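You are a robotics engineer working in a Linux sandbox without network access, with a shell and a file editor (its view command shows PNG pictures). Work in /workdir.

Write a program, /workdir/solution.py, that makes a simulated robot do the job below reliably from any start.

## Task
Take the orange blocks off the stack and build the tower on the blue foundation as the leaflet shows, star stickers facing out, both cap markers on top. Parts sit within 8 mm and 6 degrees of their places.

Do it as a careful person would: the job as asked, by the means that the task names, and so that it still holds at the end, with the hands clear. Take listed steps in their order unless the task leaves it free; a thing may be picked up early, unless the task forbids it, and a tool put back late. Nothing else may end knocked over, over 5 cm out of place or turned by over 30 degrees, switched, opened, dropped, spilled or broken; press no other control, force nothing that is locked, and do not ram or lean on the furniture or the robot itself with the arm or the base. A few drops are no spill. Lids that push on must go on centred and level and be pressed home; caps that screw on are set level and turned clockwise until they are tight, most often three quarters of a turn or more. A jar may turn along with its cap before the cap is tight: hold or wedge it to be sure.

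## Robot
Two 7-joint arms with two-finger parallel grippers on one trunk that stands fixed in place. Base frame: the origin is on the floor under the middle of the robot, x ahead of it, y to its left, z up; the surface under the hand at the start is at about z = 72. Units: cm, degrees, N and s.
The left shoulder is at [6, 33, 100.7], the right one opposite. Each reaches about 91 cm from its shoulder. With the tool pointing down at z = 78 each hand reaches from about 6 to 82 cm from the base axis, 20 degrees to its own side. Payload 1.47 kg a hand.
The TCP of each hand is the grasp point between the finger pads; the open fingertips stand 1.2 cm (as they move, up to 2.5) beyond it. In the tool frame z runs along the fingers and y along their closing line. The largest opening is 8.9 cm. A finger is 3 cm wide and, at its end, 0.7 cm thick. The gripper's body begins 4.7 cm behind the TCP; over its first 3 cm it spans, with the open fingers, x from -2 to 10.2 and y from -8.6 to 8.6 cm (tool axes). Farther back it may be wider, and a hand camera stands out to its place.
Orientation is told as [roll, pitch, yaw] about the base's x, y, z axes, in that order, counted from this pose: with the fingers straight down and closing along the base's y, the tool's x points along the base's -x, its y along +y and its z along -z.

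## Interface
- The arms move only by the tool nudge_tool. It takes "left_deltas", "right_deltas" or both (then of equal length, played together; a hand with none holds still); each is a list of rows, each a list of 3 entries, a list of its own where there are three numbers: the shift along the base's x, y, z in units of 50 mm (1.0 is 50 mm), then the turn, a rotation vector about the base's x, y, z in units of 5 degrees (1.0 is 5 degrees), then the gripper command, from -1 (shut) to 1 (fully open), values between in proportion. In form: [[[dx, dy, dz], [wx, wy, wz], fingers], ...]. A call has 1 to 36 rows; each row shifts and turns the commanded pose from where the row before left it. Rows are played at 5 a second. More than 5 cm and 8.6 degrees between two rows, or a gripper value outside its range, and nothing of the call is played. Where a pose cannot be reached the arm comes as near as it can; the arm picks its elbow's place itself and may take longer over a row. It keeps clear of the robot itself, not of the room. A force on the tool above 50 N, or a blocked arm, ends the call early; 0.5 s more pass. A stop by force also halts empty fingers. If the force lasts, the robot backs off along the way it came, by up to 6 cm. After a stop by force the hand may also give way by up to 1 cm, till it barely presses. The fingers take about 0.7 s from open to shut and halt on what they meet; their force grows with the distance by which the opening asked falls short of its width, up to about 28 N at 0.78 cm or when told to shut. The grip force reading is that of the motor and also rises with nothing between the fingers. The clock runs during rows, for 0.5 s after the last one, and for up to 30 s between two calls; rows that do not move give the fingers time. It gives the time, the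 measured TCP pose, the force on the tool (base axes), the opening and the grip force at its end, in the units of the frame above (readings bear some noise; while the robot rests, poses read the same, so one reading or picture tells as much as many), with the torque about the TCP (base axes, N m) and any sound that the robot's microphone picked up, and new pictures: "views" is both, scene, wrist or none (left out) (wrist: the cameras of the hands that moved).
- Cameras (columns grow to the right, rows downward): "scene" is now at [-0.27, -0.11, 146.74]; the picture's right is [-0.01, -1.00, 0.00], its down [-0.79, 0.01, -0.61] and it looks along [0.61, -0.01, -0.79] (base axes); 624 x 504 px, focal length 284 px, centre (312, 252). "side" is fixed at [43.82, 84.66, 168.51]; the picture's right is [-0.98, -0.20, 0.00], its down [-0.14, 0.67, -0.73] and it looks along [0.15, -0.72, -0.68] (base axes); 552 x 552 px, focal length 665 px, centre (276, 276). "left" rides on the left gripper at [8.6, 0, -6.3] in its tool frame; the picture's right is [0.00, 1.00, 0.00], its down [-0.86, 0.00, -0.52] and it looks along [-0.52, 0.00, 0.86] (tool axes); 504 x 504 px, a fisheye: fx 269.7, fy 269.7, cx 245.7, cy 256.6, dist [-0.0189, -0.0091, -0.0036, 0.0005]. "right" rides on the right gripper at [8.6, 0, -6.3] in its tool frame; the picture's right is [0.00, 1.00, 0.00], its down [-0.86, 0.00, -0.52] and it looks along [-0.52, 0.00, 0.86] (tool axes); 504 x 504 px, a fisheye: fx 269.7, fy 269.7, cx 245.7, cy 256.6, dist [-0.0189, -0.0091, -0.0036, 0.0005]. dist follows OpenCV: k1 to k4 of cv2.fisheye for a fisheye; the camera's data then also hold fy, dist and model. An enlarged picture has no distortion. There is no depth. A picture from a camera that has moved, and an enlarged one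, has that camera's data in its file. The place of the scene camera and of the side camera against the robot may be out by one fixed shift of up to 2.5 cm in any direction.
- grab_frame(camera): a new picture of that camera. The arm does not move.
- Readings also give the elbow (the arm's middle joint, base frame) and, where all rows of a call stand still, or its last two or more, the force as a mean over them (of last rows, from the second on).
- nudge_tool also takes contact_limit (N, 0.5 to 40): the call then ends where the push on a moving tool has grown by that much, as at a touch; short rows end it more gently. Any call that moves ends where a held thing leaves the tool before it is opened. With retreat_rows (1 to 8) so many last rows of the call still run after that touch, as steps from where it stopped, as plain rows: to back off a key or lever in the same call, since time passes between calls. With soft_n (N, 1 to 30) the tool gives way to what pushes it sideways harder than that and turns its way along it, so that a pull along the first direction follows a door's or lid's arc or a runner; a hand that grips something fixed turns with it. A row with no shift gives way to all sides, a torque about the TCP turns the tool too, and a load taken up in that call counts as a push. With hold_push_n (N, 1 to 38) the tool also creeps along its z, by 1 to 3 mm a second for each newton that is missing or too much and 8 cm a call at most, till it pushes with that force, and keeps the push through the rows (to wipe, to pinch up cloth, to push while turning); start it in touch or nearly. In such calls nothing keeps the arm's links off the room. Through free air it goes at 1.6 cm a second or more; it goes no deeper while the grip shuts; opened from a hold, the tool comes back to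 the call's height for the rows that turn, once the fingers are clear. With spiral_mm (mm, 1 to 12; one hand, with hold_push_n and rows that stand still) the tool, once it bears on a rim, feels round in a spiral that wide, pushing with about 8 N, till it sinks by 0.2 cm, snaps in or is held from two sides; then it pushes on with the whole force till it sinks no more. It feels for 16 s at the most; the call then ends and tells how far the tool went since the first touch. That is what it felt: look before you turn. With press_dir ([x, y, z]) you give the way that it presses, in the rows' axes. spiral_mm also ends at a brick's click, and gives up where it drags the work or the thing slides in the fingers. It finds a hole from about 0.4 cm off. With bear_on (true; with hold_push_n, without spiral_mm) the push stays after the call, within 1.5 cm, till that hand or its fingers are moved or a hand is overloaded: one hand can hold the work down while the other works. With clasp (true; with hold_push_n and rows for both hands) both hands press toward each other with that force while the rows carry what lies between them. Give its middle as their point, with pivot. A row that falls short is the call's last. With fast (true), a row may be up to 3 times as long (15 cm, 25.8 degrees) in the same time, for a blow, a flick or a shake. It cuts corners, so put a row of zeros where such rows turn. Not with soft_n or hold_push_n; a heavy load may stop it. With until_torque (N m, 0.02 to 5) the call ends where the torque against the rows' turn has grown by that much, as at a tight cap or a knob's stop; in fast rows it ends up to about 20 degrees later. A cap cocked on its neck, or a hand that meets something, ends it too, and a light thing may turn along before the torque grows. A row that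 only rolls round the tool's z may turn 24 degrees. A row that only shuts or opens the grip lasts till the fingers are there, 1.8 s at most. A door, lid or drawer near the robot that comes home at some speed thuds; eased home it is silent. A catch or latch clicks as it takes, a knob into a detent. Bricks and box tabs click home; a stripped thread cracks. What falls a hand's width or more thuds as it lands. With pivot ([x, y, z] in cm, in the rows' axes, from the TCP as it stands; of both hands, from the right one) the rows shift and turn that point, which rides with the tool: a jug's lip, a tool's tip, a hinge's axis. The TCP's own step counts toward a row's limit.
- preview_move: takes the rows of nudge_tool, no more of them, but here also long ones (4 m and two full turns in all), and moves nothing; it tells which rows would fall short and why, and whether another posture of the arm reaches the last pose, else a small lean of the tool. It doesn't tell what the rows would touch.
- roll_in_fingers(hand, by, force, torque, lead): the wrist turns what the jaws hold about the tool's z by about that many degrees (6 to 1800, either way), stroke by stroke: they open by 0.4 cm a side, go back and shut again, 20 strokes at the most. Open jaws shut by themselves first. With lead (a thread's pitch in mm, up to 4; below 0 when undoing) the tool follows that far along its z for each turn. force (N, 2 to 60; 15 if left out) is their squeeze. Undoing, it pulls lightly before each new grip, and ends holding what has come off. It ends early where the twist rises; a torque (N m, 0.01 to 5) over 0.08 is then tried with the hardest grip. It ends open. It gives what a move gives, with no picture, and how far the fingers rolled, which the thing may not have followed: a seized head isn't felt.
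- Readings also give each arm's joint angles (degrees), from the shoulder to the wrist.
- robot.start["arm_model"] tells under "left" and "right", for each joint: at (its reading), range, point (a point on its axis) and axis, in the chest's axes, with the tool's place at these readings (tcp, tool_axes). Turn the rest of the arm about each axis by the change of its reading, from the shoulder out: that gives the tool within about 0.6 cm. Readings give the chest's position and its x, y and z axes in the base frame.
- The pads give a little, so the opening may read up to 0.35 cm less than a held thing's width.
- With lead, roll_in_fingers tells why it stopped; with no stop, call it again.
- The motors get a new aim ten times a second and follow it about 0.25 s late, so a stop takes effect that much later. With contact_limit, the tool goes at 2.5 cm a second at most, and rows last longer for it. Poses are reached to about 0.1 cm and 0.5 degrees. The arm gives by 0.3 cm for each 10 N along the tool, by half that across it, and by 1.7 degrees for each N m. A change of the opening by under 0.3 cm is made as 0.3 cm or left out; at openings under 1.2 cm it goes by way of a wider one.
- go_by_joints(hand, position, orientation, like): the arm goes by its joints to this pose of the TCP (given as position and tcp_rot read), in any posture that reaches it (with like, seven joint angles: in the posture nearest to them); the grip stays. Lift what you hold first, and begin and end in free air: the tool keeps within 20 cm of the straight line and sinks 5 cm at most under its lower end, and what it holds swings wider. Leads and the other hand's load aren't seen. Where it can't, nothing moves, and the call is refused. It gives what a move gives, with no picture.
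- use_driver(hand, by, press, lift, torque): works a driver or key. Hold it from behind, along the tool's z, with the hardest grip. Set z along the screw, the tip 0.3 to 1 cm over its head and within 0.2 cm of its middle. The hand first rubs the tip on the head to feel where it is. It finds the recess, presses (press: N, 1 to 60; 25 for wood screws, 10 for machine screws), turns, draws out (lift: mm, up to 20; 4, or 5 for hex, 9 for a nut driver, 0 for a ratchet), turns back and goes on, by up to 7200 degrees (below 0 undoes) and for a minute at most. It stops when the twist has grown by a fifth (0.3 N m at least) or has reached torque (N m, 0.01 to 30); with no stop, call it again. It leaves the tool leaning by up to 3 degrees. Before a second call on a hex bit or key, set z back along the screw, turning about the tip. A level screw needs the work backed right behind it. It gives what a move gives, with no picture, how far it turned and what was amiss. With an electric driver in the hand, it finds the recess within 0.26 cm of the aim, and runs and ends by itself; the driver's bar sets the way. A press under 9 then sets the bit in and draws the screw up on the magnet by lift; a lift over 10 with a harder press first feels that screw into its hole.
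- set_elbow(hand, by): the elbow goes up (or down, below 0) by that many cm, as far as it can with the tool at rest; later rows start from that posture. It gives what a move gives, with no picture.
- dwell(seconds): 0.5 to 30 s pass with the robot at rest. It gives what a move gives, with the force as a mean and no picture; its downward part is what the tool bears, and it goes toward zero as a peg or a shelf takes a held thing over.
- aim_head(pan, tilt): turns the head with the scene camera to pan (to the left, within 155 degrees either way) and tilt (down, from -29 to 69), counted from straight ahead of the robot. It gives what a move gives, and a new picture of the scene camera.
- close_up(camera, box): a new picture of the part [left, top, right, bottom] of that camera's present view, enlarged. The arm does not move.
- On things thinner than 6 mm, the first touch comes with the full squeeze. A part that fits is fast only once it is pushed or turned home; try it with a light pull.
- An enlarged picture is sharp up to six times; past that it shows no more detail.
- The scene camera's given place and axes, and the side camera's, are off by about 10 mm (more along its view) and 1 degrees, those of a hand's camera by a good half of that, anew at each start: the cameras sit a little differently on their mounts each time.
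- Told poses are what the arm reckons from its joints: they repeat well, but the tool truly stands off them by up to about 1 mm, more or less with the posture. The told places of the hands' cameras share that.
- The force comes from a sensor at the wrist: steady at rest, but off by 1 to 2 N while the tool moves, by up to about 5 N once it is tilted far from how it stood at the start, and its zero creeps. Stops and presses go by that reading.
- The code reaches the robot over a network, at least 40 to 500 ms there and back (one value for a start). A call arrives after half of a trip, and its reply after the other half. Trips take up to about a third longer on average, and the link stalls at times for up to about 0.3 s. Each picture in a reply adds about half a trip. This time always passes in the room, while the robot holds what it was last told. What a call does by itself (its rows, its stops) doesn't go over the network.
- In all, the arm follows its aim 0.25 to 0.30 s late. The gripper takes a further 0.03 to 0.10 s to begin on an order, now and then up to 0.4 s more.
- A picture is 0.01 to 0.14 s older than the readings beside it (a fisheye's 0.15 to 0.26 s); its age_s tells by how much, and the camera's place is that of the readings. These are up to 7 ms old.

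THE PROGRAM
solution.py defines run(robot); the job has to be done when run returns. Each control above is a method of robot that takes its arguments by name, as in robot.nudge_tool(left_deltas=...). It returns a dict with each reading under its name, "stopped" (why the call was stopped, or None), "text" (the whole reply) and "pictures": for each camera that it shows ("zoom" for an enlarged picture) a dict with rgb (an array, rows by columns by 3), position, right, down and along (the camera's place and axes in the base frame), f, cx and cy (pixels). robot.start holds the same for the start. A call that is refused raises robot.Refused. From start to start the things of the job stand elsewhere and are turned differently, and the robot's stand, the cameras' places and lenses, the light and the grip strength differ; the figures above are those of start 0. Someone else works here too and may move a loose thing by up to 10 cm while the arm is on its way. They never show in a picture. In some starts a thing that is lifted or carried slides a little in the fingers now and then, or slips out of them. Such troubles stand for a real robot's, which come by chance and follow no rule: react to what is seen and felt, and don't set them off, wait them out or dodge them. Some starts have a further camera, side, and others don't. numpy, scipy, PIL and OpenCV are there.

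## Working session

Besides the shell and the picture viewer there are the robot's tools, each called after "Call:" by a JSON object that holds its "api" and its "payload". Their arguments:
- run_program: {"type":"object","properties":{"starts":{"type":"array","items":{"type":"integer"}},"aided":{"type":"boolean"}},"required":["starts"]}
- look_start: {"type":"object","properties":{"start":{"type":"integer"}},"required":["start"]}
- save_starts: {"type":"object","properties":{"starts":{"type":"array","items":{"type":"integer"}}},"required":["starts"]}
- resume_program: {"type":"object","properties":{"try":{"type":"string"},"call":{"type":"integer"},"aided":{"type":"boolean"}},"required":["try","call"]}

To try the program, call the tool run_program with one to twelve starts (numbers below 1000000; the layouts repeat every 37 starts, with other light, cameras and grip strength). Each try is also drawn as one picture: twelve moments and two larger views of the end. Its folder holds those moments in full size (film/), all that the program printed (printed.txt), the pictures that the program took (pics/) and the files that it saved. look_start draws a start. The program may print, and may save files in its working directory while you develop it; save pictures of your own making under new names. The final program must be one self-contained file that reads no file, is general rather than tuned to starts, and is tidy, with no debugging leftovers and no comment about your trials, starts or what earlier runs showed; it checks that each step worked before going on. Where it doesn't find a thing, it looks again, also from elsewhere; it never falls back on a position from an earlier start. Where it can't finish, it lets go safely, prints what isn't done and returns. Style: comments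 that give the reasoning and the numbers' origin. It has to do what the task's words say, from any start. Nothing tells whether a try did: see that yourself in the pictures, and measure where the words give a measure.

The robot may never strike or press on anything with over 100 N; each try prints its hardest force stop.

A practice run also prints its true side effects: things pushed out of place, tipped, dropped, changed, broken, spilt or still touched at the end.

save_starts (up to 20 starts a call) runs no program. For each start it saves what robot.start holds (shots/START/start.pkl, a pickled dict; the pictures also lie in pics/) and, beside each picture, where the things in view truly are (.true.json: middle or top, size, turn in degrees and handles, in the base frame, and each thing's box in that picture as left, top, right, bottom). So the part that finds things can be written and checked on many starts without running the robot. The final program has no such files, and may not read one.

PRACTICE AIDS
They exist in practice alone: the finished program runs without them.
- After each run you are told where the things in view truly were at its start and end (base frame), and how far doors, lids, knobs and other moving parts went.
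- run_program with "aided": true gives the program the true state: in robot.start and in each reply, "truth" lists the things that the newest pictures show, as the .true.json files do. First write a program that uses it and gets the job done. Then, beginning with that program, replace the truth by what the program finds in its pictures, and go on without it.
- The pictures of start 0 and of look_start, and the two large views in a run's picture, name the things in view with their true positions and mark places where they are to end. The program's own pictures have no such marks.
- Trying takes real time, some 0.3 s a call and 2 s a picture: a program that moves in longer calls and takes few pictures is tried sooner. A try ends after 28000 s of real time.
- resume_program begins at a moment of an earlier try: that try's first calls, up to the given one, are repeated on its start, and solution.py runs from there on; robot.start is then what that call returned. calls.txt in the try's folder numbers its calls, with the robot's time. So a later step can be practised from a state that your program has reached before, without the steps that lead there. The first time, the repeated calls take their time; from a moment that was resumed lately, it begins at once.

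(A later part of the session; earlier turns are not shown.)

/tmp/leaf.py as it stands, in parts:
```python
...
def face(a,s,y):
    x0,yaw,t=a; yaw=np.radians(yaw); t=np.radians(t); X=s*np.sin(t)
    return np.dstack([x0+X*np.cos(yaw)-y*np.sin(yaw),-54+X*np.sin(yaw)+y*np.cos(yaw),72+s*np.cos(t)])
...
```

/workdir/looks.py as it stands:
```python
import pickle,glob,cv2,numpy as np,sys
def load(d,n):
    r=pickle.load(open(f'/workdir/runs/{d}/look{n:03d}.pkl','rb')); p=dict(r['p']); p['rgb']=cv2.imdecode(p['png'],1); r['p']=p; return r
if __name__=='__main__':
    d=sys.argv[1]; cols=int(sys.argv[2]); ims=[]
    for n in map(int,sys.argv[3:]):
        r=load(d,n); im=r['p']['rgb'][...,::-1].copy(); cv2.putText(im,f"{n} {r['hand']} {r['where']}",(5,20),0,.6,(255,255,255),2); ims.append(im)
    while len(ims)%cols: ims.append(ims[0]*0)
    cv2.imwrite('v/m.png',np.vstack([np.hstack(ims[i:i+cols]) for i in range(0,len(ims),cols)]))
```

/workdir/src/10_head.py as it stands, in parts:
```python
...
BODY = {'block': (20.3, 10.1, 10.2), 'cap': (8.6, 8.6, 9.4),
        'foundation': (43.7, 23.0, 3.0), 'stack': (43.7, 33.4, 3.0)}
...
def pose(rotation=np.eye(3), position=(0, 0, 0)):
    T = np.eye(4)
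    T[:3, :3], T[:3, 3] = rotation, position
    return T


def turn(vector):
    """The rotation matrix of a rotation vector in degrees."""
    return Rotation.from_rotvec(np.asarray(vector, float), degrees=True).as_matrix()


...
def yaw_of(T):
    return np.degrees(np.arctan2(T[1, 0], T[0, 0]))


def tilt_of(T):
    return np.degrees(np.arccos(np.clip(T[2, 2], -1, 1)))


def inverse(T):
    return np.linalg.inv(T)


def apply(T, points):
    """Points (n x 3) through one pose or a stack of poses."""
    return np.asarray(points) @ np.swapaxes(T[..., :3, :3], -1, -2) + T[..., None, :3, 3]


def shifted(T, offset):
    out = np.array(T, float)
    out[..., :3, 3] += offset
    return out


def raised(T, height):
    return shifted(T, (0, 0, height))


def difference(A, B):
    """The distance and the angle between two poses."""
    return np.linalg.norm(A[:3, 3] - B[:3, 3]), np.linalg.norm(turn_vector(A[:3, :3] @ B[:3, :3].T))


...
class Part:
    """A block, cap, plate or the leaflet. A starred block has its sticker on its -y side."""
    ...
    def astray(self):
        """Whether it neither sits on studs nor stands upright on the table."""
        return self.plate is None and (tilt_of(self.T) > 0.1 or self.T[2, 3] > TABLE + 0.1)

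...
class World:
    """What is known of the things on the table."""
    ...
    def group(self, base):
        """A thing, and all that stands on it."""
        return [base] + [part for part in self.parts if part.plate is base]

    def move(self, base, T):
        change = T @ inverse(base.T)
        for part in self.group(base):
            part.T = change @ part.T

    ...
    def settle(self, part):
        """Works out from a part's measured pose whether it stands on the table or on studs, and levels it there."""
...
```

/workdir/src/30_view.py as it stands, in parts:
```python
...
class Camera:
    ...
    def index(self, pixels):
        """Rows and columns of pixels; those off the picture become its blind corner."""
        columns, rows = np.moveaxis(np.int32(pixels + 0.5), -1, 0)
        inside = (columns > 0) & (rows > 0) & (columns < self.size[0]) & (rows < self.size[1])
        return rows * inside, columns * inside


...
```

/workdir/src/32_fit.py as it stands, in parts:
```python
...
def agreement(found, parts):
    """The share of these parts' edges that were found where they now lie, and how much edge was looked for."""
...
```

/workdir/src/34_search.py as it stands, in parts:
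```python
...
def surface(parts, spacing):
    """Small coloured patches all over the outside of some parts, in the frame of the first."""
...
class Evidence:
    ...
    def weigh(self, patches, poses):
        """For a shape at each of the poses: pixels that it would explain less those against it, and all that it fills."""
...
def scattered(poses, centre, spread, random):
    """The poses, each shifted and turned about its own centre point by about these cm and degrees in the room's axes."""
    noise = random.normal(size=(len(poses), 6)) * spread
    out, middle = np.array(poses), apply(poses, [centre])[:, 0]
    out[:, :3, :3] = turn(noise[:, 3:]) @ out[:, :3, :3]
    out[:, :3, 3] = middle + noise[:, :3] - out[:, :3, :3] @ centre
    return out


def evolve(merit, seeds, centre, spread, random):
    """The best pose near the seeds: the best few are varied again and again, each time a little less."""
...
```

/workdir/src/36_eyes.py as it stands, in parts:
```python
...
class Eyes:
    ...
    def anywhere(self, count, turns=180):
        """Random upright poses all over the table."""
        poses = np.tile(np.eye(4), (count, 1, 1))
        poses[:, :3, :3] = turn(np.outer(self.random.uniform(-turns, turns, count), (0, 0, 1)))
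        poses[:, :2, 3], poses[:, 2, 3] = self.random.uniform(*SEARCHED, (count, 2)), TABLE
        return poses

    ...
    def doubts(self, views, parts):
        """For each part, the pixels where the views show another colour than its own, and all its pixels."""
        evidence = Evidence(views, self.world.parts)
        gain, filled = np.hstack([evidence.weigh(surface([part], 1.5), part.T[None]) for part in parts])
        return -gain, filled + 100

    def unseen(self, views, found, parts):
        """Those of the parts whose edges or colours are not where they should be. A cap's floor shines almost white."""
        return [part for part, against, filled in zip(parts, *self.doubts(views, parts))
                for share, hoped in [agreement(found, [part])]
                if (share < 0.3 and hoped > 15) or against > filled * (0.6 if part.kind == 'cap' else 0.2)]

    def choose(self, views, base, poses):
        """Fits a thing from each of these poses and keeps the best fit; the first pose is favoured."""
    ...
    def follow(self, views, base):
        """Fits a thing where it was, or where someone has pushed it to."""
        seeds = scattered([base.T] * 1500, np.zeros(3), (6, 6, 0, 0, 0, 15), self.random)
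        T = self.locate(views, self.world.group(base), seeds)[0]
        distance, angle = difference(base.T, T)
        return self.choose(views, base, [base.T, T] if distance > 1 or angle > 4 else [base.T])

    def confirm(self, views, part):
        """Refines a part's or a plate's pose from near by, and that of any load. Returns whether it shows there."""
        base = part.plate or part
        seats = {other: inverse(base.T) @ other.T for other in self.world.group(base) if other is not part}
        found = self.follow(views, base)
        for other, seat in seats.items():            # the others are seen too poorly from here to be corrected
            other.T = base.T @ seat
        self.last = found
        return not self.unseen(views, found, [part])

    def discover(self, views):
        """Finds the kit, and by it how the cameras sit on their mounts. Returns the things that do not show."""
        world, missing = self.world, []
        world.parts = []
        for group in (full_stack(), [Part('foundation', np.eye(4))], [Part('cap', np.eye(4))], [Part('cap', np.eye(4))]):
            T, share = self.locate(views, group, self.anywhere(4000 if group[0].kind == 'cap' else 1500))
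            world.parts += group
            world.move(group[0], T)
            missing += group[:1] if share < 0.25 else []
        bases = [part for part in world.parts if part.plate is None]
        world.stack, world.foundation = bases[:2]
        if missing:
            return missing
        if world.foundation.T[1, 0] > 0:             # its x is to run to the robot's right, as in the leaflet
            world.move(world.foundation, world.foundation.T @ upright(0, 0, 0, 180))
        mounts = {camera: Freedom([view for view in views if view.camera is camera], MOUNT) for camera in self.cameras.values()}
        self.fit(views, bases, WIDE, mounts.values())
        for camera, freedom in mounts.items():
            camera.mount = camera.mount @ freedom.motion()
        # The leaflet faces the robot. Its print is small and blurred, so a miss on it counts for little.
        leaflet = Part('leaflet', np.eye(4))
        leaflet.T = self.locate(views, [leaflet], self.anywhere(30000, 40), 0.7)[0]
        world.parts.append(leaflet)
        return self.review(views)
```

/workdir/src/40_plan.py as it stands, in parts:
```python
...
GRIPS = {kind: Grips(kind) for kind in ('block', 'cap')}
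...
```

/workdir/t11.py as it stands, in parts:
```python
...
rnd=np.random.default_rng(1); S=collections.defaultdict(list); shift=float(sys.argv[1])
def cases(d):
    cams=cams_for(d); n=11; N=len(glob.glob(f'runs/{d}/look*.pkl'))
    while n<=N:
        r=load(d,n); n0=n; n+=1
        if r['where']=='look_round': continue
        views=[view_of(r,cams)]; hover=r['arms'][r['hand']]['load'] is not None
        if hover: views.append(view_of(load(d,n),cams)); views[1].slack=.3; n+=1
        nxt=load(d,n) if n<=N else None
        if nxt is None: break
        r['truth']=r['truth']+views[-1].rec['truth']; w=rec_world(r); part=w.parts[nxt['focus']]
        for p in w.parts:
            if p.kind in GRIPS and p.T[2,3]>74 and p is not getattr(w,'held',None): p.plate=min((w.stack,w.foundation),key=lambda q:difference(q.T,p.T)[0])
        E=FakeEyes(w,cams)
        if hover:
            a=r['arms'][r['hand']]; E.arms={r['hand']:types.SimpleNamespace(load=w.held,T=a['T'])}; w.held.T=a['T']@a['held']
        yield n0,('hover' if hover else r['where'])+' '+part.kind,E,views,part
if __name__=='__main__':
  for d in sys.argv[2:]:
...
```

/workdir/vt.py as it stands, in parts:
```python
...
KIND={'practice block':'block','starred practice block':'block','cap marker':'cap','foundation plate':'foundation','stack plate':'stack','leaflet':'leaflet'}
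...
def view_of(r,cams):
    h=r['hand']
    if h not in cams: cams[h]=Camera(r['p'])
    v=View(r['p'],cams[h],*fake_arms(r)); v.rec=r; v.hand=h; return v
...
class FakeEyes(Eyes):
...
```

```bash
cd /workdir && sed -i 's/out, middle = np.array(poses), apply(poses, \[centre\])\[:, 0\]/out = np.array(poses)\n    middle = apply(out, [centre])[:, 0]/' src/34_search.py && export OMP_NUM_THREADS=1; (python3 t11.py 0 37 38 41 42 49 50 > v/a.txt 2>&1 &  python3 t11.py 10 51 52 55 62 68 71 > v/b.txt 2>&1; wait); cat v/a.txt v/b.txt
```

```text
37 12 hover foundation 0.0 True [-0.36 -0.07  0.11  0.83 94.87  0.02  0.79] [0.92 0.82]
37 16 hover foundation 0.0 True [ -0.11  -0.02  -0.06   0.49 115.24   0.03   0.93] [0.65 0.58]
37 24 hover foundation 0.0 False [-0.11  0.02  0.16  0.36 63.    0.32  0.95] [0.76 0.13]
37 28 hover foundation 0.0 True [-0.22  0.03  0.33  0.3  62.    0.1   0.91] [0.78 0.69]
37 30 put block 0.0 True [-0.14  0.09  0.01  0.87 38.7   0.03  0.55] [1.  0.9]
37 32 hover foundation 0.0 False [-0.1  -0.08  0.14  0.29 75.    0.08  0.99] [ 0.76 -0.2 ]
37 40 hover foundation 0.0 False [-0.24  0.09  0.18  0.3  62.    0.31  1.02] [0.71 0.2 ]
37 47 take block 0.0 True [-0.04 -0.03  0.19  0.88 53.86 -0.    0.64] [1.05 0.95]
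37 50 put block 0.0 True [-0.28  0.04  0.22  0.88 26.35 -0.    0.6 ] [1.  0.9]
38 11 take block 0.0 True [ 0.14 -0.06  0.44  0.97 27.5   0.03  0.7 ] [0.93 0.83]
38 12 hover foundation 0.0 True [ -0.15   0.09   0.49   0.83 100.76   0.03   0.79] [0.9  0.81]
38 20 hover foundation 0.0 False [-0.1   0.04  0.35  0.68 79.36  0.36  0.88] [0.77 0.46]
38 24 hover foundation 0.0 False [-0.21 -0.03  0.75  0.51 81.    0.64  0.83] [ 0.46 -0.  ]
38 28 hover foundation 0.0 False [-0.16  0.05  0.31  0.26 62.    0.51  0.55] [0.73]
38 30 put block 0.0 True [-0.12  0.13 -0.12  0.97 41.17 -0.    0.44] [1.04 0.94]
38 32 hover foundation 0.0 False [-0.13  0.06  0.53  0.44 75.    0.33  0.94] [0.71 0.23]
38 35 take block 0.0 True [-0.17  0.16  0.37  0.98 47.2  -0.    0.69] [0.91 0.81]
38 36 hover foundation 0.0 False [-0.25  0.15 -0.03  0.33 76.    0.37  0.95] [0.64 0.52]
38 39 take block 0.0 True [-0.07  0.11  0.36  0.91 56.78 -0.    0.6 ] [0.96 0.87]
38 44 hover foundation 0.0 False [-0.18  0.1   0.28  0.3  62.    0.43  0.67] [0.57]
38 46 put block 0.0 True [-0.14  0.21 -0.02  0.96 29.6   0.01  0.53] [1.01 0.94]
38 47 take block 0.0 True [-0.17 -0.07  0.52  0.8  53.09  0.02  0.61] [1.03 0.93]
38 48 hover foundation 0.0 False [-0.09  0.01  0.23  0.23 62.    0.44  0.74] [0.72]
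38 51 take cap 0.0 True [-0.01 -0.16  0.02  0.64 52.9   0.19  0.25] [0.55 0.47]
38 52 hover foundation 0.0 False [ 0.05 -0.02  0.13  0.54 63.    0.26  1.17] [0.93 0.82]
38 54 put cap 0.0 True [ 0.04 -0.05  0.25  0.61 52.9  -0.    0.68] [0.7  0.61]
38 55 take cap 0.0 True [-0.06 -0.15 -0.13  0.66 33.9  -0.    0.22] [0.76 0.67]
38 56 hover foundation 0.0 False [-0.12 -0.08  0.16  0.56 63.    0.22  0.74] [0.89]
41 14 put block 0.0 True [ 0.19 -0.08 -0.11  0.68 84.2   0.06  0.38] [0.82 0.72]
41 22 put block 0.0 True [ 0.16  0.01 -0.37  1.   48.19  0.04  0.56] [1.04 0.95]
41 24 hover foundation 0.0 False [ 0.22 -0.15 -0.01  0.56 61.    0.48  0.9 ] [0.6  0.45]
41 26 put block 0.0 True [ 0.01 -0.07 -0.4   0.98 48.1   0.03  0.56] [1.02 0.92]
41 28 hover foundation 0.0 True [-0.21  0.08  0.17  0.72 92.    0.1   0.96] [0.82 0.72]
41 31 take block 0.0 True [ 0.03  0.05 -0.28  0.94 27.    0.01  0.7 ] [0.86 0.78]
41 32 hover foundation 0.0 False [ 0.06 -0.11  0.28  0.52 74.    0.4   0.92] [0.72 0.5 ]
41 39 take block 0.0 True [ 0.17 -0.15 -0.33  1.   58.67  0.03  0.53] [0.94 0.84]
41 40 hover foundation 0.0 False [ 0.06  0.2   0.04  0.27 72.    0.53  0.97] [0.55 0.18]
41 44 hover foundation 0.0 True [-0.14  0.17 -0.21  0.58 50.   -0.    1.01] [0.87 0.78]
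41 46 put block 0.0 True [-0.08  0.25 -0.14  0.84 27.4  -0.    0.58] [0.95 0.85]
41 47 take block 0.0 True [-0.07 -0.09 -0.38  0.87 53.65  0.03  0.6 ] [1.02 0.93]
41 48 hover foundation 0.0 True [-0.26  0.09 -0.4   0.38 50.    0.13  1.12] [0.91 0.82]
41 63 hover foundation 0.0 False [-0.27 -0.14 -0.14  0.39 91.    0.26  0.78] [0.67]
41 66 take cap 0.0 True [-0.27 -0.08  0.06  0.5  53.2   0.28  0.3 ] [0.32 0.23]
41 67 hover foundation 0.0 True [ 0.03 -0.11 -0.04  0.57 50.    0.02  1.2 ] [0.8  0.71]
42 12 hover foundation 0.0 True [ -0.44   0.16   0.38   0.83 105.08   0.04   0.73] [0.89 0.76]
42 15 take block 0.0 True [ 0.07  0.09 -0.48  0.99 28.2   0.01  0.67] [0.98 0.88]
42 20 hover foundation 0.0 True [ 0.08  0.1  -0.09  0.49 91.36  0.12  0.86] [0.69 0.59]
42 30 put block 0.0 True [ 0.09  0.36 -0.33  0.59 43.8   0.02  0.47] [0.76 0.66]
42 31 take block 0.0 True [ 0.08  0.26 -0.28  0.96 21.49 -0.    0.74] [1.  0.9]
42 35 take block 0.0 True [ 0.15 -0.1  -0.36  0.94 44.16  0.03  0.63] [0.93 0.83]
42 36 hover foundation 0.0 True [-0.07 -0.1  -0.19  0.79 62.    0.03  1.04] [0.91 0.82]
42 44 hover foundation 0.0 False [ 0.07  0.28 -0.01  0.4  62.    0.3   0.6 ] [0.77]
42 48 hover foundation 0.0 False [ 0.02  0.17  0.06  0.32 62.    0.29  0.64] [0.82]
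42 50 put block 0.0 True [-0.    0.16  0.11  0.81 24.6   0.03  0.54] [0.95 0.86]
42 54 put cap 0.0 True [ 0.01 -0.23 -0.04  0.81 51.9   0.08  0.58] [0.75 0.65]
42 55 take cap 0.0 True [-0.04 -0.1  -0.12  0.86 33.9   0.18  0.17] [0.78 0.71]
49 16 hover foundation 0.0 True [-0.04 -0.06 -0.28  0.86 95.14  0.03  0.91] [0.88 0.79]
49 20 hover foundation 0.0 True [-0.08 -0.12 -0.18  0.95 77.36  0.05  0.98] [0.95 0.89]
49 24 hover foundation 0.0 True [ 0.07 -0.12 -0.14  0.75 65.    0.    0.85] [0.85 0.78]
49 36 hover foundation 0.0 True [ 0.07 -0.12 -0.24  0.7  62.    0.03  1.02] [0.91 0.81]
49 44 hover foundation 0.0 True [ 0.13 -0.02 -0.13  0.52 62.    0.04  0.99] [0.89 0.8 ]
49 47 take block 0.0 True [ 0.22  0.09 -0.31  0.98 68.4   0.    0.67] [1.05 0.95]
49 51 take block 0.0 True [ 0.02 -0.1  -0.19  0.86 54.56 -0.    0.57] [1.02 0.93]
49 54 put block 0.0 True [ 0.08  0.04 -0.17  0.88 27.26  0.06  0.58] [0.99 0.9 ]
49 58 put cap 0.0 True [ 0.11 -0.12 -0.19  0.64 52.2   0.21  0.63] [0.61 0.52]
50 16 hover foundation 0.0 True [  0.07  -0.16  -0.4    0.93 178.37   0.04   0.73] [0.99 0.9 ]
50 20 hover foundation 0.0 True [-0.17 -0.14 -0.08  0.58 59.52  0.17  0.73] [0.74 0.65]
50 22 put block 0.0 True [-0.22  0.05  0.    0.98 42.57 -0.    0.42] [1.05 0.95]
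50 23 take block 0.0 True [-0.07  0.11 -0.15  0.87 36.9   0.01  0.65] [0.97 0.88]
50 39 hover foundation 0.0 False [-0.11  0.08 -0.22  0.54 61.    0.42  0.82] [0.91 0.39]
50 47 hover foundation 0.0 False [-0.02 -0.02 -0.08  0.21 54.    0.74  0.78] [ 0.86 -0.24]
50 51 hover foundation 0.0 False [-0.13 -0.13  0.01  0.2  82.    0.57  0.9 ] [0.77 0.68]
50 55 hover stack 0.0 True [ -0.02  -0.09  -0.18   0.89 116.76   0.03   0.91] [0.94 0.84]
50 58 take block 0.0 True [ 0.08  0.05  0.5   0.96 53.7   0.03  0.5 ] [1.   0.91]
50 59 hover foundation 0.0 True [ -0.04  -0.11  -0.01   0.6  105.     0.01   0.93] [0.76 0.66]
50 62 take block 0.0 True [-0.13  0.07 -0.28  0.95 49.8  -0.    0.43] [1.02 0.92]
50 66 take block 0.0 True [ 0.12 -0.11 -0.31  0.94 53.86 -0.    0.46] [1.07 0.97]
50 69 put block 0.0 True [-0.09 -0.16  0.01  0.7  27.26  0.05  0.47] [0.96 0.86]
50 71 hover foundation 0.0 True [-0.06 -0.02 -0.08  0.78 78.    0.05  0.81] [0.78 0.69]
50 75 hover foundation 0.0 True [ -0.08  -0.11  -0.07   0.55 104.     0.03   0.95] [0.69 0.61]
held block 59 err med [ 0.06 -0.01  0.05] sd [0.13 0.13 0.1 ] share [0.53 0.69 0.87] hoped 34.0 doubt [0. 0. 0.] t 0.0
held cap 12 err med [0.04 0.01 0.18] sd [0.17 0.09 0.18] share [0.59 0.62 0.71] hoped 29.0 doubt [0. 0. 0.] t 0.0
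hover cap 1 err med [-0.11 -0.07  1.09] sd [0. 0. 0.] share [0.8 0.8 0.8] hoped 125.0 doubt [0.02 0.02 0.02] t 0.8
hover foundation 72 err med [-0.08 -0.02 -0.  ] sd [0.14 0.11 0.23] share [0.2  0.3  0.57] hoped 35.0 doubt [0.07 0.43 0.74] t 0.9
hover stack 2 err med [ 0.05 -0.09 -0.26] sd [0.07 0.   0.08] share [0.89 0.89 0.91] hoped 117.0 doubt [0.03 0.03 0.03] t 0.9
put block 62 err med [-0.06 -0.   -0.02] sd [0.14 0.13 0.26] share [0.59 0.7  0.95] hoped 23.0 doubt [0.   0.06 0.12] t 0.5
put cap 13 err med [ 0.01 -0.15 -0.04] sd [0.1  0.12 0.21] share [0.52 0.56 0.69] hoped 33.0 doubt [0.08 0.28 0.31] t 0.6
take block 63 err med [ 0.03  0.02 -0.19] sd [0.14 0.13 0.31] share [0.79 0.86 0.95] hoped 20.0 doubt [0.   0.04 0.08] t 0.6
take cap 14 err med [-0.05 -0.09 -0.05] sd [0.12 0.11 0.92] share [0.35 0.47 0.71] hoped 34.0 doubt [0.19 0.32 0.34] t 0.2
51 11 take block 9.6 True [-2.02 -0.16  0.06  0.53 22.5   0.09  0.68] [-0.07  0.51]
51 14 put block 5.3 True [ 1.99  0.39 -0.25  0.36 58.2   0.19  0.38] [-0.1   0.24]
51 19 take block 4.1 False [ 0.31  4.22 -0.97  0.19 48.38  0.39  0.44] [0.03]
51 20 hover foundation 5.9 False [-0.94  0.11  3.04  0.4  78.36  0.29  0.88] [-0.15  0.21]
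51 23 take block 3.3 True [-0.05  2.58  0.02  0.3  49.19  0.15  0.58] [0.44 0.18]
51 24 hover foundation 7.0 False [-0.18  0.    0.33  0.77 81.    0.68  0.86] [0.17 0.49]
51 26 put block 9.3 False [-0.64  2.07 -0.22  0.18 69.36  0.09  0.52] [-0.3  0.2]
51 30 put block 8.7 True [ 0.7  -2.34 -0.05  0.37 50.    0.04  0.44] [0.06 0.11]
51 32 hover foundation 7.5 False [ 0.32 -1.5   0.13  0.24 76.    0.54  0.97] [-0.18  0.19]
51 34 put block 8.4 True [-3.07 -0.84 -0.18  0.33 39.52  0.13  0.56] [-0.06  0.41]
51 40 hover foundation 8.4 False [-0.04 -0.08 -0.27  0.41 63.    0.44  1.03] [0.06 0.74]
51 42 put block 5.9 True [-2.47 -0.89 -0.04  0.46 43.56  0.06  0.57] [-0.03  0.55]
51 44 hover foundation 9.4 False [ 7.78 15.14 40.53  0.09 30.    0.1   0.9 ] [-0.6   0.07]
51 46 put block 7.3 False [ 7.97 -0.89  8.33  0.04 46.16  0.3   0.49] [ 0.   -0.14]
51 47 take block 3.7 True [ 2.55  0.28 -0.01  0.53 38.8   0.13  0.57] [0.01 0.53]
51 48 hover foundation 8.6 False [-0.15  0.24  0.1   0.44 62.    0.32  0.87] [-0.08  0.58]
52 11 take block 5.2 True [-1.88  0.24  0.04  0.45 22.36  0.06  0.64] [0.22 0.53]
52 12 hover foundation 5.4 True [  0.37   0.77  -0.49   0.92 102.08   0.04   0.62] [-0.08  0.88]
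52 20 hover foundation 8.1 True [-1.6   1.17 -0.03  0.6  75.36  0.18  0.95] [-0.03  0.33]
52 24 hover foundation 7.8 False [-1.85  1.34 -0.06  0.76 48.    0.2   0.94] [-0.03  0.41]
52 26 put block 4.9 False [ -2.61   2.27 -10.09   0.21  42.28   0.19   0.59] [ 0.16 -0.1 ]
52 27 take block 4.3 True [ 0.55  2.44 -0.21  0.54 23.5   0.04  0.78] [0.27 0.3 ]
52 28 hover foundation 6.6 False [-4.3   4.2   1.96  0.33 88.    0.35  0.93] [0.03 0.03]
52 30 put block 8.3 False [ 6.34 -5.02 -2.11  0.2  16.26  0.02  0.54] [0.25 0.17]
52 32 hover foundation 2.6 False [-0.45 -0.5  -2.29  0.45 63.    0.29  0.93] [0.61 0.01]
52 38 put block 4.4 True [-2.12  1.77 -0.07  0.49 39.86  0.15  0.58] [0.03 0.46]
52 44 hover foundation 9.5 False [-0.26 -0.68 -1.57  0.41 63.    0.31  1.21] [0.12 0.44]
52 47 take block 5.0 True [-2.45  0.42  0.16  0.63 49.8   0.04  0.71] [-0.13  0.61]
52 52 hover foundation 4.4 False [-0.17 -0.02 -0.24  0.33 71.    0.47  1.15] [-0.39  0.56]
52 54 put block 6.8 False [ 1.19  1.27  1.09  0.3  30.08  0.22  0.58] [-0.05  0.23]
52 56 hover foundation 5.6 False [-0.05 -0.17 -0.22  0.43 63.    0.43  1.22] [-0.03  0.64]
52 58 put block 3.0 False [ 0.17  0.23  9.62  0.21 19.8   0.09  0.57] [0.08 0.11]
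52 60 hover foundation 8.9 False [-0.11 -0.16 -0.27  0.39 79.    0.56  1.06] [-0.24  0.58]
52 62 put cap 4.3 True [-0.4  -0.67 -1.13  0.5  34.2   0.04  0.57] [-0.15  0.36]
55 11 take block 6.6 True [-2.82 -0.22  0.03  0.44 23.5   0.12  0.71] [0.21 0.49]
55 20 hover foundation 2.9 False [-0.18 -2.11 -0.02  0.52 78.1   0.23  0.89] [0.09 0.36]
55 22 put block 6.8 True [-0.59  0.02 -2.47  0.42 42.78  0.01  0.54] [-0.13  0.39]
55 26 put block 5.4 False [-1.36 -1.26 -0.49  0.14 69.    0.06  0.56] [0.07 0.08]
55 32 hover foundation 9.7 False [ 2.04 -2.36 -3.91  0.03 84.    0.19  0.93] [-0.33 -0.07]
55 34 put block 3.1 True [ 1.7  -0.3  -1.04  0.35 46.18  0.12  0.54] [0.17 0.18]
55 35 take block 9.0 False [ 0.05  2.48  0.26  0.24 69.2   0.26  0.66] [-0.24 -0.05]
55 40 hover foundation 8.5 False [ 4.81  0.85 25.4   0.09 52.    0.21  1.17] [0.04 0.05]
55 42 put block 7.4 True [ 0.01  3.01  0.02  0.6  21.73  0.04  0.68] [-0.05  0.62]
55 48 hover foundation 6.0 False [-0.2  -0.04 -0.11  0.56 62.    0.31  1.06] [0.04 0.82]
55 54 put cap 9.6 True [-0.6  -0.42 10.52  0.34 32.9   0.09  0.55] [-0.14  0.1 ]
62 12 hover foundation 4.2 True [-1.17  0.33  0.64  0.82 98.08  0.03  0.73] [0.3  0.79]
62 15 take block 8.0 True [ 0.03  2.31 -0.53  0.34 41.7   0.2   0.71] [0.   0.15]
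62 18 put block 3.6 True [ 0.13  1.93  0.49  0.48 37.2   0.06  0.55] [0.12 0.31]
62 19 take block 6.2 False [-4.42 -0.29 -8.19  0.08 57.52  0.22  0.64] [ 0.  -0.1]
62 22 put block 9.3 True [-1.51  0.12 -0.13  0.49 37.08  0.11  0.59] [-0.21  0.45]
62 24 hover foundation 7.0 False [-0.95 -0.08  0.11  0.74 63.    0.31  1.14] [-0.    0.55]
62 26 put block 8.7 False [ 8.19  2.98 -2.76  0.13 47.54  0.14  0.57] [ 0.08 -0.05]
62 27 take block 8.5 True [-1.8  -0.18  0.14  0.5  21.5   0.06  0.63] [0.15 0.63]
62 28 hover foundation 3.3 False [-0.07 -0.22  0.09  0.37 55.    0.49  0.93] [0.27 0.71]
62 30 put block 7.1 True [-6.79  0.34  0.11  0.56 34.64  0.08  0.53] [0.34 0.18]
62 32 hover foundation 5.4 False [ 0.08 -0.71 -3.29  0.36 74.    0.23  0.97] [-0.07  0.41]
62 34 put block 7.5 False [-1.57 -1.21  6.22  0.15 34.8   0.09  0.59] [0.12 0.15]
62 35 take block 9.6 False [-0.45  1.79  1.    0.03 63.2   0.21  0.57] [-0.31 -0.04]
62 36 hover foundation 3.6 False [ 0.03 -0.24  0.07  0.32 57.    0.51  1.01] [0.14 0.75]
62 40 hover foundation 9.9 False [ -0.09  -0.24   0.32   0.72 103.     0.21   0.98] [-0.05  0.66]
62 42 put block 8.5 True [ -2.67  13.4  -27.34   0.24  11.25   0.06   0.54] [0.09 0.19]
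62 44 hover foundation 7.2 False [ 0.05 -0.17 -0.14  0.62 62.    0.37  0.91] [-0.03  0.87]
62 52 hover foundation 7.5 False [ 0.05 -0.17 -0.11  0.62 62.    0.45  1.08] [-0.04  0.77]
62 56 hover foundation 3.3 False [-0.34 -0.38 -0.21  0.65 62.    0.3   0.99] [0.71 0.82]
62 58 put cap 5.8 True [ 1.1  -0.34  0.38  0.58 34.2   0.18  0.54] [-0.4   0.22]
62 59 take cap 6.5 False [ -0.27  -0.41 -13.04   0.27  50.9    0.09   0.1 ] [-0.49  0.17]
62 60 hover foundation 2.8 False [-0.07 -0.7  -0.09  0.71 62.    0.37  1.  ] [-0.04  0.65]
62 62 put cap 6.4 True [ 0.98 -0.46 -2.85  0.49 52.2   0.18  0.56] [-0.49  0.3 ]
68 14 put block 3.3 True [ 0.05  3.47 -0.03  0.6  48.78  0.11  0.35] [0.47 0.2 ]
68 15 take block 8.1 False [ 3.73  5.81  9.21  0.06 50.04 -0.    0.62] [-0.06 -0.11]
68 19 take block 4.3 True [-2.71 -0.67  0.04  0.41 49.36  0.14  0.58] [0.02 0.33]
68 22 put block 7.7 False [ 4.02 -6.65  7.7   0.06 56.67  0.18  0.49] [-0.06 -0.08]
68 26 put block 2.8 True [ 2.43 -0.16  0.28  0.5  44.5  -0.    0.45] [ 0.69 -0.09]
68 27 take block 9.1 True [-2.45 -0.53 -0.07  0.44 22.8   0.13  0.69] [0.03 0.45]
68 32 hover foundation 3.7 False [ 0.29 -1.36 -7.09  0.17 73.    0.62  0.99] [0.17 0.2 ]
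68 34 put block 9.4 False [-3.16  0.2  -0.13  0.29 45.56  0.13  0.55] [0.01 0.41]
68 40 hover foundation 5.0 False [  2.56   3.38 -11.23   0.1   59.     0.15   0.87] [0.29 0.06]
68 42 put block 4.6 True [-2.49  0.03 -0.26  0.57 36.66  0.14  0.5 ] [0.08 0.53]
68 43 take block 9.1 True [-1.24 -0.27 -0.14  0.47 56.5   0.08  0.59] [-0.17  0.39]
71 11 take block 5.9 False [-2.58 -0.64 -0.23  0.25 24.06  0.17  0.7 ] [0.05 0.36]
71 18 put block 4.6 True [ 1.7   0.35  0.23  0.62 68.49 -0.    0.59] [-0.01  0.61]
71 20 hover foundation 9.5 False [-0.41 -0.06 -0.08  0.4  75.36  0.42  0.86] [-0.17  0.47]
71 24 hover foundation 2.8 False [-0.53 -0.07 -0.08  0.29 45.    0.43  0.8 ] [0.17 0.61]
71 27 take block 7.1 False [-2.46 -0.34  0.24  0.26 22.66  0.14  0.59] [0.06 0.22]
71 31 take block 6.1 True [-0.53  1.96  0.09  0.66 24.38  0.04  0.68] [-0.02  0.21]
71 32 hover foundation 6.3 False [-0.12 -0.13  0.14  0.16 61.    0.54  0.95] [0.15 0.72]
71 38 put block 8.9 True [-0.32  1.36  0.08  0.43 40.3  -0.    0.55] [-0.01  0.29]
71 40 hover foundation 9.2 False [  1.06   6.21 -19.88   0.1   28.     0.21   0.97] [-0.36  0.2 ]
71 42 put block 5.1 False [ 5.33  1.39  7.9   0.14 33.24  0.07  0.56] [0.14 0.14]
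held block 55 err med [ 0.05 -0.    0.08] sd [1.49 2.4  0.1 ] share [0.67 0.71 0.87] hoped 32.0 doubt [0. 0. 0.] t 0.0
held cap 6 err med [0.04 0.17 0.23] sd [0.19 0.24 0.08] share [0.64 0.73 0.84] hoped 46.0 doubt [0. 0. 0.] t 0.0
hover foundation 63 err med [-0.12 -0.08 -0.07] sd [1.41 2.23 6.79] share [0.03 0.18 0.63] hoped 28.0 doubt [0.15 0.49 0.68] t 0.9
hover stack 2 err med [0.1  0.12 0.16] sd [0.17 0.03 0.16] share [0.85 0.85 0.86] hoped 153.0 doubt [0.01 0.01 0.01] t 1.0
put block 59 err med [-0.07  0.02  0.  ] sd [2.39 2.29 4.51] share [0.04 0.18 0.79] hoped 11.0 doubt [0.01 0.14 0.3 ] t 0.5
put cap 6 err med [-0.04 -0.38 -0.02] sd [0.65 0.23 4.33] share [0.34 0.42 0.54] hoped 33.0 doubt [0.13 0.24 0.3 ] t 0.6
take block 60 err med [0.01 0.05 0.03] sd [1.21 1.14 1.61] share [0.03 0.26 0.88] hoped 22.0 doubt [0.01 0.15 0.39] t 0.6
take cap 6 err med [-0.06 -0.19 -1.53] sd [0.24 0.08 8.46] share [0.27 0.34 0.62] hoped 51.0 doubt [0.09 0.21 0.25] t 0.2
```

```bash
cd /workdir && cat > t12.py <<'EOF'
from t11 import *
R=collections.defaultdict(list)
for d in sys.argv[2:]:
    for n0,what,E,views,part in cases('015_start'+d):
        if not what.startswith('hover'): continue
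        w=E.world; base=part.plate or part; G=w.group(base); T0=[t.T for t in w.parts+views]
        for s in (0,2.5,4,7,10.3):
            a=rnd.uniform(0,7) if s<10 else np.radians(yaw_of(base.T)+90*rnd.integers(4))
            w.move(base,shifted(base.T,(s*np.cos(a),s*np.sin(a),0)))
            f=E.fit(views,[base],NARROW); ag,fl=E.doubts(views,G); e=np.linalg.norm((base.T-base.true)[:2,3])
            per=[agreement([x for x in f if x[0] is v],G)[0] for v in views]
            o=(agreement(f,G)[0],ag.sum()/fl.sum(),*per)
            if s==0 or e>.8: R[s].append(o)
            if s==0 and o[0]-o[1]<.5: print(d,n0,np.array(o))
            for t,T in zip(w.parts+views,T0): t.T=T
pickle.dump(dict(R),open(f'v/r{sys.argv[2]}.pkl','wb'))
EOF
export OMP_NUM_THREADS=1; (python3 t12.py 0 37 38 41 42 49 50 > v/a.txt 2>&1 &  python3 t12.py 0 51 52 55 62 68 71 > v/b.txt 2>&1; wait); cat v/a.txt v/b.txt; python3 - <<'EOF'
import pickle,numpy as np
np.set_printoptions(precision=2,suppress=True,linewidth=170)
A,B=[pickle.load(open(f'/workdir/v/r{k}.pkl','rb')) for k in(37,51)]
for s in A:
    X=np.array(A[s]+B[s]); q=(0,5,25,50,75,95,100)
    print(s,len(X),'agree',np.percentile(X[:,0],q),'doubt',np.percentile(X[:,1],q),'far',np.percentile(X[:,3],q))
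EOF
```

```text
38 24 [0.54 0.17 0.94 0.46]
38 44 [0.55 0.09 0.8  0.53]
41 24 [0.57 0.07 0.   0.57]
41 40 [0.51 0.06 0.75 0.46]
0 140 agree [0.51 0.61 0.7  0.77 0.84 0.9  0.93] doubt [0.   0.01 0.02 0.04 0.06 0.1  0.18] far [0.46 0.56 0.67 0.79 0.84 0.91 0.95]
2.5 51 agree [0.17 0.25 0.33 0.4  0.55 0.7  0.83] doubt [0.02 0.03 0.06 0.1  0.14 0.2  0.25] far [0.16 0.25 0.3  0.43 0.57 0.82 0.84]
4 134 agree [0.07 0.1  0.21 0.29 0.39 0.58 0.68] doubt [0.03 0.04 0.09 0.14 0.22 0.32 0.57] far [0.06 0.1  0.2  0.31 0.43 0.66 0.89]
7 140 agree [0.03 0.06 0.08 0.12 0.23 0.42 0.69] doubt [0.02 0.06 0.15 0.27 0.34 0.55 0.72] far [0.03 0.05 0.08 0.12 0.23 0.43 0.74]
10.3 140 agree [0.05 0.13 0.19 0.24 0.35 0.54 0.65] doubt [0.05 0.08 0.2  0.3  0.47 0.7  0.81] far [0.09 0.14 0.18 0.25 0.34 0.55 0.67]
```

```bash
cd /workdir && python3 - <<'EOF'
s=open('src/36_eyes.py').read()
a=s.index('    def confirm('); b=s.index('    def discover(')
s=s[:a]+'''    def confirm(self, views, part):
        """Refines a part's or a plate's pose from near by, and that of any load. Returns whether it is where it was."""
        base, expected = part.plate or part, part.T
        seats = {other: inverse(base.T) @ other.T for other in self.world.group(base) if other is not part}
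        found = self.follow(views, base)
        for other, seat in seats.items():            # the others are seen too poorly from here to be corrected
            other.T = base.T @ seat
        self.last = found
        return (difference(expected, part.T)[0] < 1.5 and (not seats or agreement(found, self.world.group(base))[0] > 0.42)
                and not (part.kind in GRIPS and self.unseen(views, found, [part])))

'''+s[b:]+'''
    def find(self, views, part):
        """Searches for a block or cap that may lie anywhere and anyhow. Returns whether it was found."""
        evidence, patches = self.evidence(views, [part]), surface([part], 3.5 if part.kind == 'block' else 3)
        centre = np.array([0, 0, BODY[part.kind][2] / 2])
        seeds = np.concatenate([scattered([part.T] * 2000, centre, (12, 12, 8, 90, 90, 90), self.random),
                                scattered(raised(self.anywhere(6000), 4), centre, (0, 0, 4, 90, 90, 0), self.random)])
        T = evolve(lambda poses: evidence.weigh(patches, poses)[0], seeds, centre, (3, 3, 3, 20, 20, 20), self.random)
        # The colours give the outline of its body. Only the edges tell which way its studs or its mouth face.
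        turns = [R for R in Rotation.create_group('O').as_matrix()
                 if (abs(R[0, 0]) > 0.5 and (part.starred or R[0, 0] > 0) if part.kind == 'block' else abs(R[0, :2] @ R[1:, 2]) < 9)]
        found = self.choose(views, part, [part.T] + [T @ pose(R, centre - R @ centre) for R in turns])
        return not self.unseen(views, found, [part])

    def review(self, views, doubtful=()):
        """Checks every thing against views of the whole table. Returns those that do not show anywhere."""
        world = self.world
        lost = list(doubtful)
        world.parts = [part for part in world.parts if part not in lost]
        found = []
        for base in [part for part in world.parts if part.plate is None and part.kind != 'leaflet']:
            found += self.follow(views, base)
        missing = [plate for plate in (world.stack, world.foundation) if agreement(found, world.group(plate))[0] < 0.42]
        lost += self.unseen(views, found, [part for part in world.parts if part.kind in GRIPS])
        world.parts = [part for part in world.parts if part not in lost]
        for part in sorted(lost, key=lambda part: (part.kind, not part.starred)):
            part.plate, part.T = None, raised(part.T, 0.2)
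            world.parts.append(part)
            if not self.find(views, part):
                missing.append(part)
            world.settle(part)
        return missing
'''
open('src/36_eyes.py','w').write(s)
EOF
for d in runs/013_* runs/015_*; do grep -H -A3 TROUBLE $d/out.txt | cut -c1-260; done; ls runs/013_start13 | grep look | wc -l; python3 -c "
from looks import load
r=load('013_start13',18); print(r.keys(), r['where'])"
```

```text
runs/013_start0/out.txt:   TROUBLE the left arm fell short of its goal by 13.4 cm and 1 degrees 5.33 [ 56.07 -13.23 114.11]
runs/013_start0/out.txt-gave up: trouble while holding
runs/013_start0/out.txt-done 350.7 real 504
runs/013_start1/out.txt:   TROUBLE the right arm was stopped: stopped in row 5 (right hand): the held thing left the tool; the commanded pose is now the measured one 0.0 [ 51.28 -34.57  92.53]
runs/013_start1/out.txt-464s step 6, back cap right lean 30 tip 0 [ 52.9 -39.5  72. ] [ 64.8  -5.1 105.6]
runs/013_start1/out.txt-   gripped 0.82 [0. 0. 0.]
runs/013_start1/out.txt-   lifted 0.82 [ 0.  -0.2 -1.1]
--
runs/013_start1/out.txt:   TROUBLE the right arm fell short of its goal by 18.8 cm and 5 degrees 0.82 [ 69.47 -24.36 112.94]
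runs/013_start1/out.txt-gave up: trouble while holding
runs/013_start1/out.txt-done 514.8 real 702
runs/013_start13/out.txt:   TROUBLE the left arm was stopped: stopped in row 5 (left hand): the held thing left the tool; the commanded pose is now the measured one 0.0 [ 66.06  15.59 103.96]
runs/013_start13/out.txt-   lost block [73.8  22.4  85.15] [{'name': 'practice block', 'centre': [73.9, 18.7, 92.8], 'size': [10.1, 20.3, 12.7], 'yaw': -87.0, 'tilt': 18, 'foot_top_z': [85.2, 100.4]}]
runs/013_start13/out.txt-gave up: lost
runs/013_start13/out.txt-done 201.8 real 257
runs/013_start15/out.txt:   TROUBLE the left arm fell short of its goal by 2.1 cm and 2 degrees 5.25 [ 67.82 -11.84  93.76]
runs/013_start15/out.txt-gave up: trouble while holding
runs/013_start15/out.txt-done 117.4 real 145
runs/013_start18/out.txt:   TROUBLE the left arm was stopped: stopped in row 22 (left hand): the arm was blocked (forearm on something outside); the commanded pose is now the measured one 5.28 [68.02 -6.76 94.38]
runs/013_start18/out.txt-gave up: trouble while holding
runs/013_start18/out.txt-done 126.8 real 155
runs/013_start34/out.txt:   TROUBLE the left arm fell short of its goal by 4.8 cm and 0 degrees 5.32 [ 54.8   -3.34 103.33]
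runs/013_start34/out.txt-gave up: trouble while holding
runs/013_start34/out.txt-done 250.4 real 343
runs/013_start4/out.txt:   TROUBLE the grip on a block failed 7.4 [52.84 35.87 97.09]
runs/013_start4/out.txt-331s step 4, block 2 right lean 50 tip 0 [57.6 35.5 75. ] [ 67.5 -24.   85.2]
runs/013_start4/out.txt-   gripped 5.28 [-0.3 -0.6 -0.7]
runs/013_start4/out.txt-   lifted 5.28 [-0.1 -0.5 -2.7]
runs/013_start5/out.txt:   TROUBLE the left arm fell short of its goal by 12.6 cm and 1 degrees 5.33 [ 58.71 -15.87 114.  ]
runs/013_start5/out.txt-gave up: trouble while holding
runs/013_start5/out.txt-done 338.0 real 497
runs/015_start41/out.txt:   TROUBLE the grip on a cap failed 3.36 [ 70.8  -48.55  87.41]
runs/015_start41/out.txt-   lost cap [ 74.7 -49.   72. ] [{'name': 'cap marker', 'centre': [74.7, -43.6, 76.7], 'size': [8.6, 8.6, 9.4], 'yaw': 172.0, 'tilt': 0, 'foot_top_z': [72.0, 81.4]}]
runs/015_start41/out.txt-541s step 6, front cap right lean 0 tip 0 [ 43.5 -49.3  72. ] [ 62.6 -25.6 105.6]
runs/015_start41/out.txt-   gripped 0.81 [ 0.  -0.5  0.4]
runs/015_start50/out.txt:   TROUBLE the left arm was stopped: stopped in row 5 (left hand): the held thing left the tool; the commanded pose is now the measured one 0.0 [ 47.88  32.28 101.52]
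runs/015_start50/out.txt-195s step 2, block 3 left lean 0 tip 0 [52.9 32.6 85.2] [ 46.  -26.8  75. ]
runs/015_start50/out.txt-   gripped 5.33 [-0.3  0.2 -0.1]
runs/015_start50/out.txt-   lifted 5.33 [-0.1  0.  -1.9]
runs/015_start51/out.txt:   TROUBLE the left arm was stopped: stopped in row 5 (left hand): the held thing left the tool; the commanded pose is now the measured one 0.59 [51.49 23.42 91.79]
runs/015_start51/out.txt-gave up: trouble while holding
runs/015_start51/out.txt-done 437.6 real 761
runs/015_start68/out.txt:   TROUBLE the right arm was stopped: stopped in row 7 (right hand): the held thing left the tool; the commanded pose is now the measured one 0.0 [ 42.49  20.44 100.86]
runs/015_start68/out.txt-   lost block [46.9  26.2  74.95] [{'name': 'starred practice block', 'centre': [44.0, 9.4, 78.5], 'size': [10.1, 20.3, 12.7], 'yaw': 97.0, 'tilt': 176, 'foot_top_z': [71.8, 85.2]}]
runs/015_start68/out.txt-gave up: lost
runs/015_start68/out.txt-done 463.3 real 740
runs/015_start71/out.txt:   TROUBLE the right arm was stopped: stopped in row 5 (right hand): the held thing left the tool; the commanded pose is now the measured one 1.81 [50.87 12.8  91.29]
runs/015_start71/out.txt-gave up: trouble while holding
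runs/015_start71/out.txt-done 351.7 real 588
25
dict_keys(['p', 'T', 'gap', 'hand', 'truth', 'where', 'parts', 'focus']) look_round
```

```bash
cd /workdir && python3 - <<'EOF'
s=open('src/36_eyes.py').read()
a=s.index('        turns = [R for R'); b=s.index('        found = self.choose(views, part')
s=s[:a]+'''        turns = list(turn(np.outer((0, 90, 180, 270), (1, 0, 0))))
        if part.kind == 'cap':
            turns += [turn([0, 90, 0]), turn([0, -90, 0])]
        elif part.starred:
            turns += [R @ turn([0, 0, 180]) for R in turns]
'''+s[b:]
open('src/36_eyes.py','w').write(s)
EOF
cat > t13.py <<'EOF'
"""review() on the recorded look-rounds"""
from vt import *
def rounds(d):
    N=len(glob.glob(f'runs/{d}/look*.pkl')); R=[load(d,n) for n in range(1,N+1)]; out=[]
    for k,g in itertools.groupby(enumerate(R,1),key=lambda x:x[1]['where']=='look_round'):
        if k: out.append(list(g))
    return out,R
def tdesc(t): return t['centre'],t['yaw'],t['tilt']
def centre(p): return apply(p.T,[(0,0,{'block':6.35,'cap':4.7}[p.kind])])[0]
def report(w,recs,tol=.45):
    T={(t['name'],tuple(t['centre'])):t for r in recs for t in r['truth']}.values()
    for p in w.parts:
        if p.kind in GRIPS:
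            t=min((t for t in T if KIND[t['name']]==p.kind),key=lambda t:np.linalg.norm(centre(p)-t['centre'])); e=centre(p)-t['centre']
            if np.linalg.norm(e)>tol or t['tilt']>2 or p.astray(): print('    ',p.kind,p.starred,'err',e,'tilt %.0f'%tilt_of(p.T),'true',tdesc(t),p.plate and p.plate.kind)
if __name__=='__main__':
  for d in sys.argv[1:]:
    G,R=rounds(d); E=FakeEyes(); t=time.time(); m=E.discover([view_of(r,E.cameras) for n,r in G[0]]); print(d,'discover',[p.kind for p in m],'%.0fs'%(time.time()-t)); report(E.world,[r for n,r in G[0]],.6)
    leaf=E.world.parts[-1]
    for g in G[1:]:
        recs=[r for n,r in g]; w=E.world=World()
        for k,T,s in recs[0]['parts']:
            q=Part(k,T.copy(),s); w.parts.append(q)
            if k in('foundation','stack'): setattr(w,k,q)
        for p in w.parts:
            if p.kind in GRIPS: w.settle(p)
        doubtful=[w.parts[recs[0]['focus']]] if g is not G[-1] or 'gave up' in open(f'runs/{d}/out.txt').read() else []
        for db in ([doubtful,[]] if doubtful else [[]]):
            keep=[(p,dict(vars(p))) for p in w.parts]; E.merits=[]
            t=time.time(); m=E.review([view_of(r,E.cameras) for r in recs],db); print('  review',g[0][0],len(db),[p.kind for p in m],'%.0fs'%(time.time()-t),np.array(E.merits)); report(w,recs)
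            for p,v in keep: vars(p).update(v)
EOF
export OMP_NUM_THREADS=1; (python3 t13.py 015_start68 015_start41 015_start37 015_start38 015_start42 > v/a.txt 2>&1 &  python3 t13.py 013_start13 013_start1 015_start50 015_start49 015_start52 > v/b.txt 2>&1; wait); cat v/a.txt v/b.txt
```

```text
015_start68 discover [] 19s
  review 44 1 [] 16s [ 0.13  0.87 -0.24  0.5   0.69  0.73  0.62  0.56 -0.24]
     block True err [0.02 0.09 0.15] tilt 175 true ([44.0, 9.4, 78.5], 97.0, 176) None
  review 44 0 [] 18s [ 0.13  0.87 -0.24  0.5   0.68  0.73  0.62  0.61 -0.23]
     block True err [0.01 0.1  0.15] tilt 175 true ([44.0, 9.4, 78.5], 97.0, 176) None
015_start41 discover [] 18s
  review 52 1 ['block'] 28s [-0.43  0.77  0.46  0.84  0.43  0.78  0.75]
     block False err [ 3.51  4.09 -2.98] tilt 32 true ([41.5, -27.1, 81.3], -162.0, 0) None
  review 52 0 ['block'] 20s [ 0.7   0.22  0.29 -0.03  0.29]
     block False err [-5.86  2.37 -6.09] tilt 138 true ([70.8, -17.6, 81.3], -162.0, 0) None
  review 70 0 ['block'] 28s [0.6  0.24 0.2  0.15 0.14]
     block False err [-0.56  2.39 -4.05] tilt 39 true ([61.1, -20.8, 81.3], -162.0, 0) None
015_start37 discover [] 20s
  review 59 0 [] 7s [0.99 0.91]
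015_start38 discover [] 20s
  review 59 0 ['block'] 13s [0.68 0.11 0.16 0.04 0.21]
015_start42 discover [] 21s
  review 59 0 ['block'] 14s [0.46 0.09 0.1  0.09 0.12]
013_start13 discover [] 16s
  review 18 1 [] 15s [0.51 0.28 0.26 0.24 0.24]
     block False err [-0.16 -0.02  0.07] tilt 18 true ([73.9, 18.7, 92.8], -87.0, 18) None
  review 18 0 [] 14s [0.34 0.86 0.67 0.71 0.62]
     block False err [-0.17 -0.05  0.05] tilt 18 true ([73.9, 18.7, 92.8], -87.0, 18) None
013_start1 discover [] 15s
  review 50 1 [] 11s [0.78 0.45 0.68 0.47 0.61 0.51 0.49]
  review 50 0 [] 8s [0.78]
015_start50 discover [] 18s
  review 24 1 [] 14s [0.87 0.75 0.38 0.32 0.33]
  review 24 0 [] 10s [0.89]
  review 78 0 ['block', 'block'] 27s [0.22 0.09 0.07 0.08 0.07]
015_start49 discover [] 20s
  review 63 0 [] 7s [1.   0.89]
015_start52 discover [] 19s
  review 67 0 [] 8s [1.03 0.93]
```

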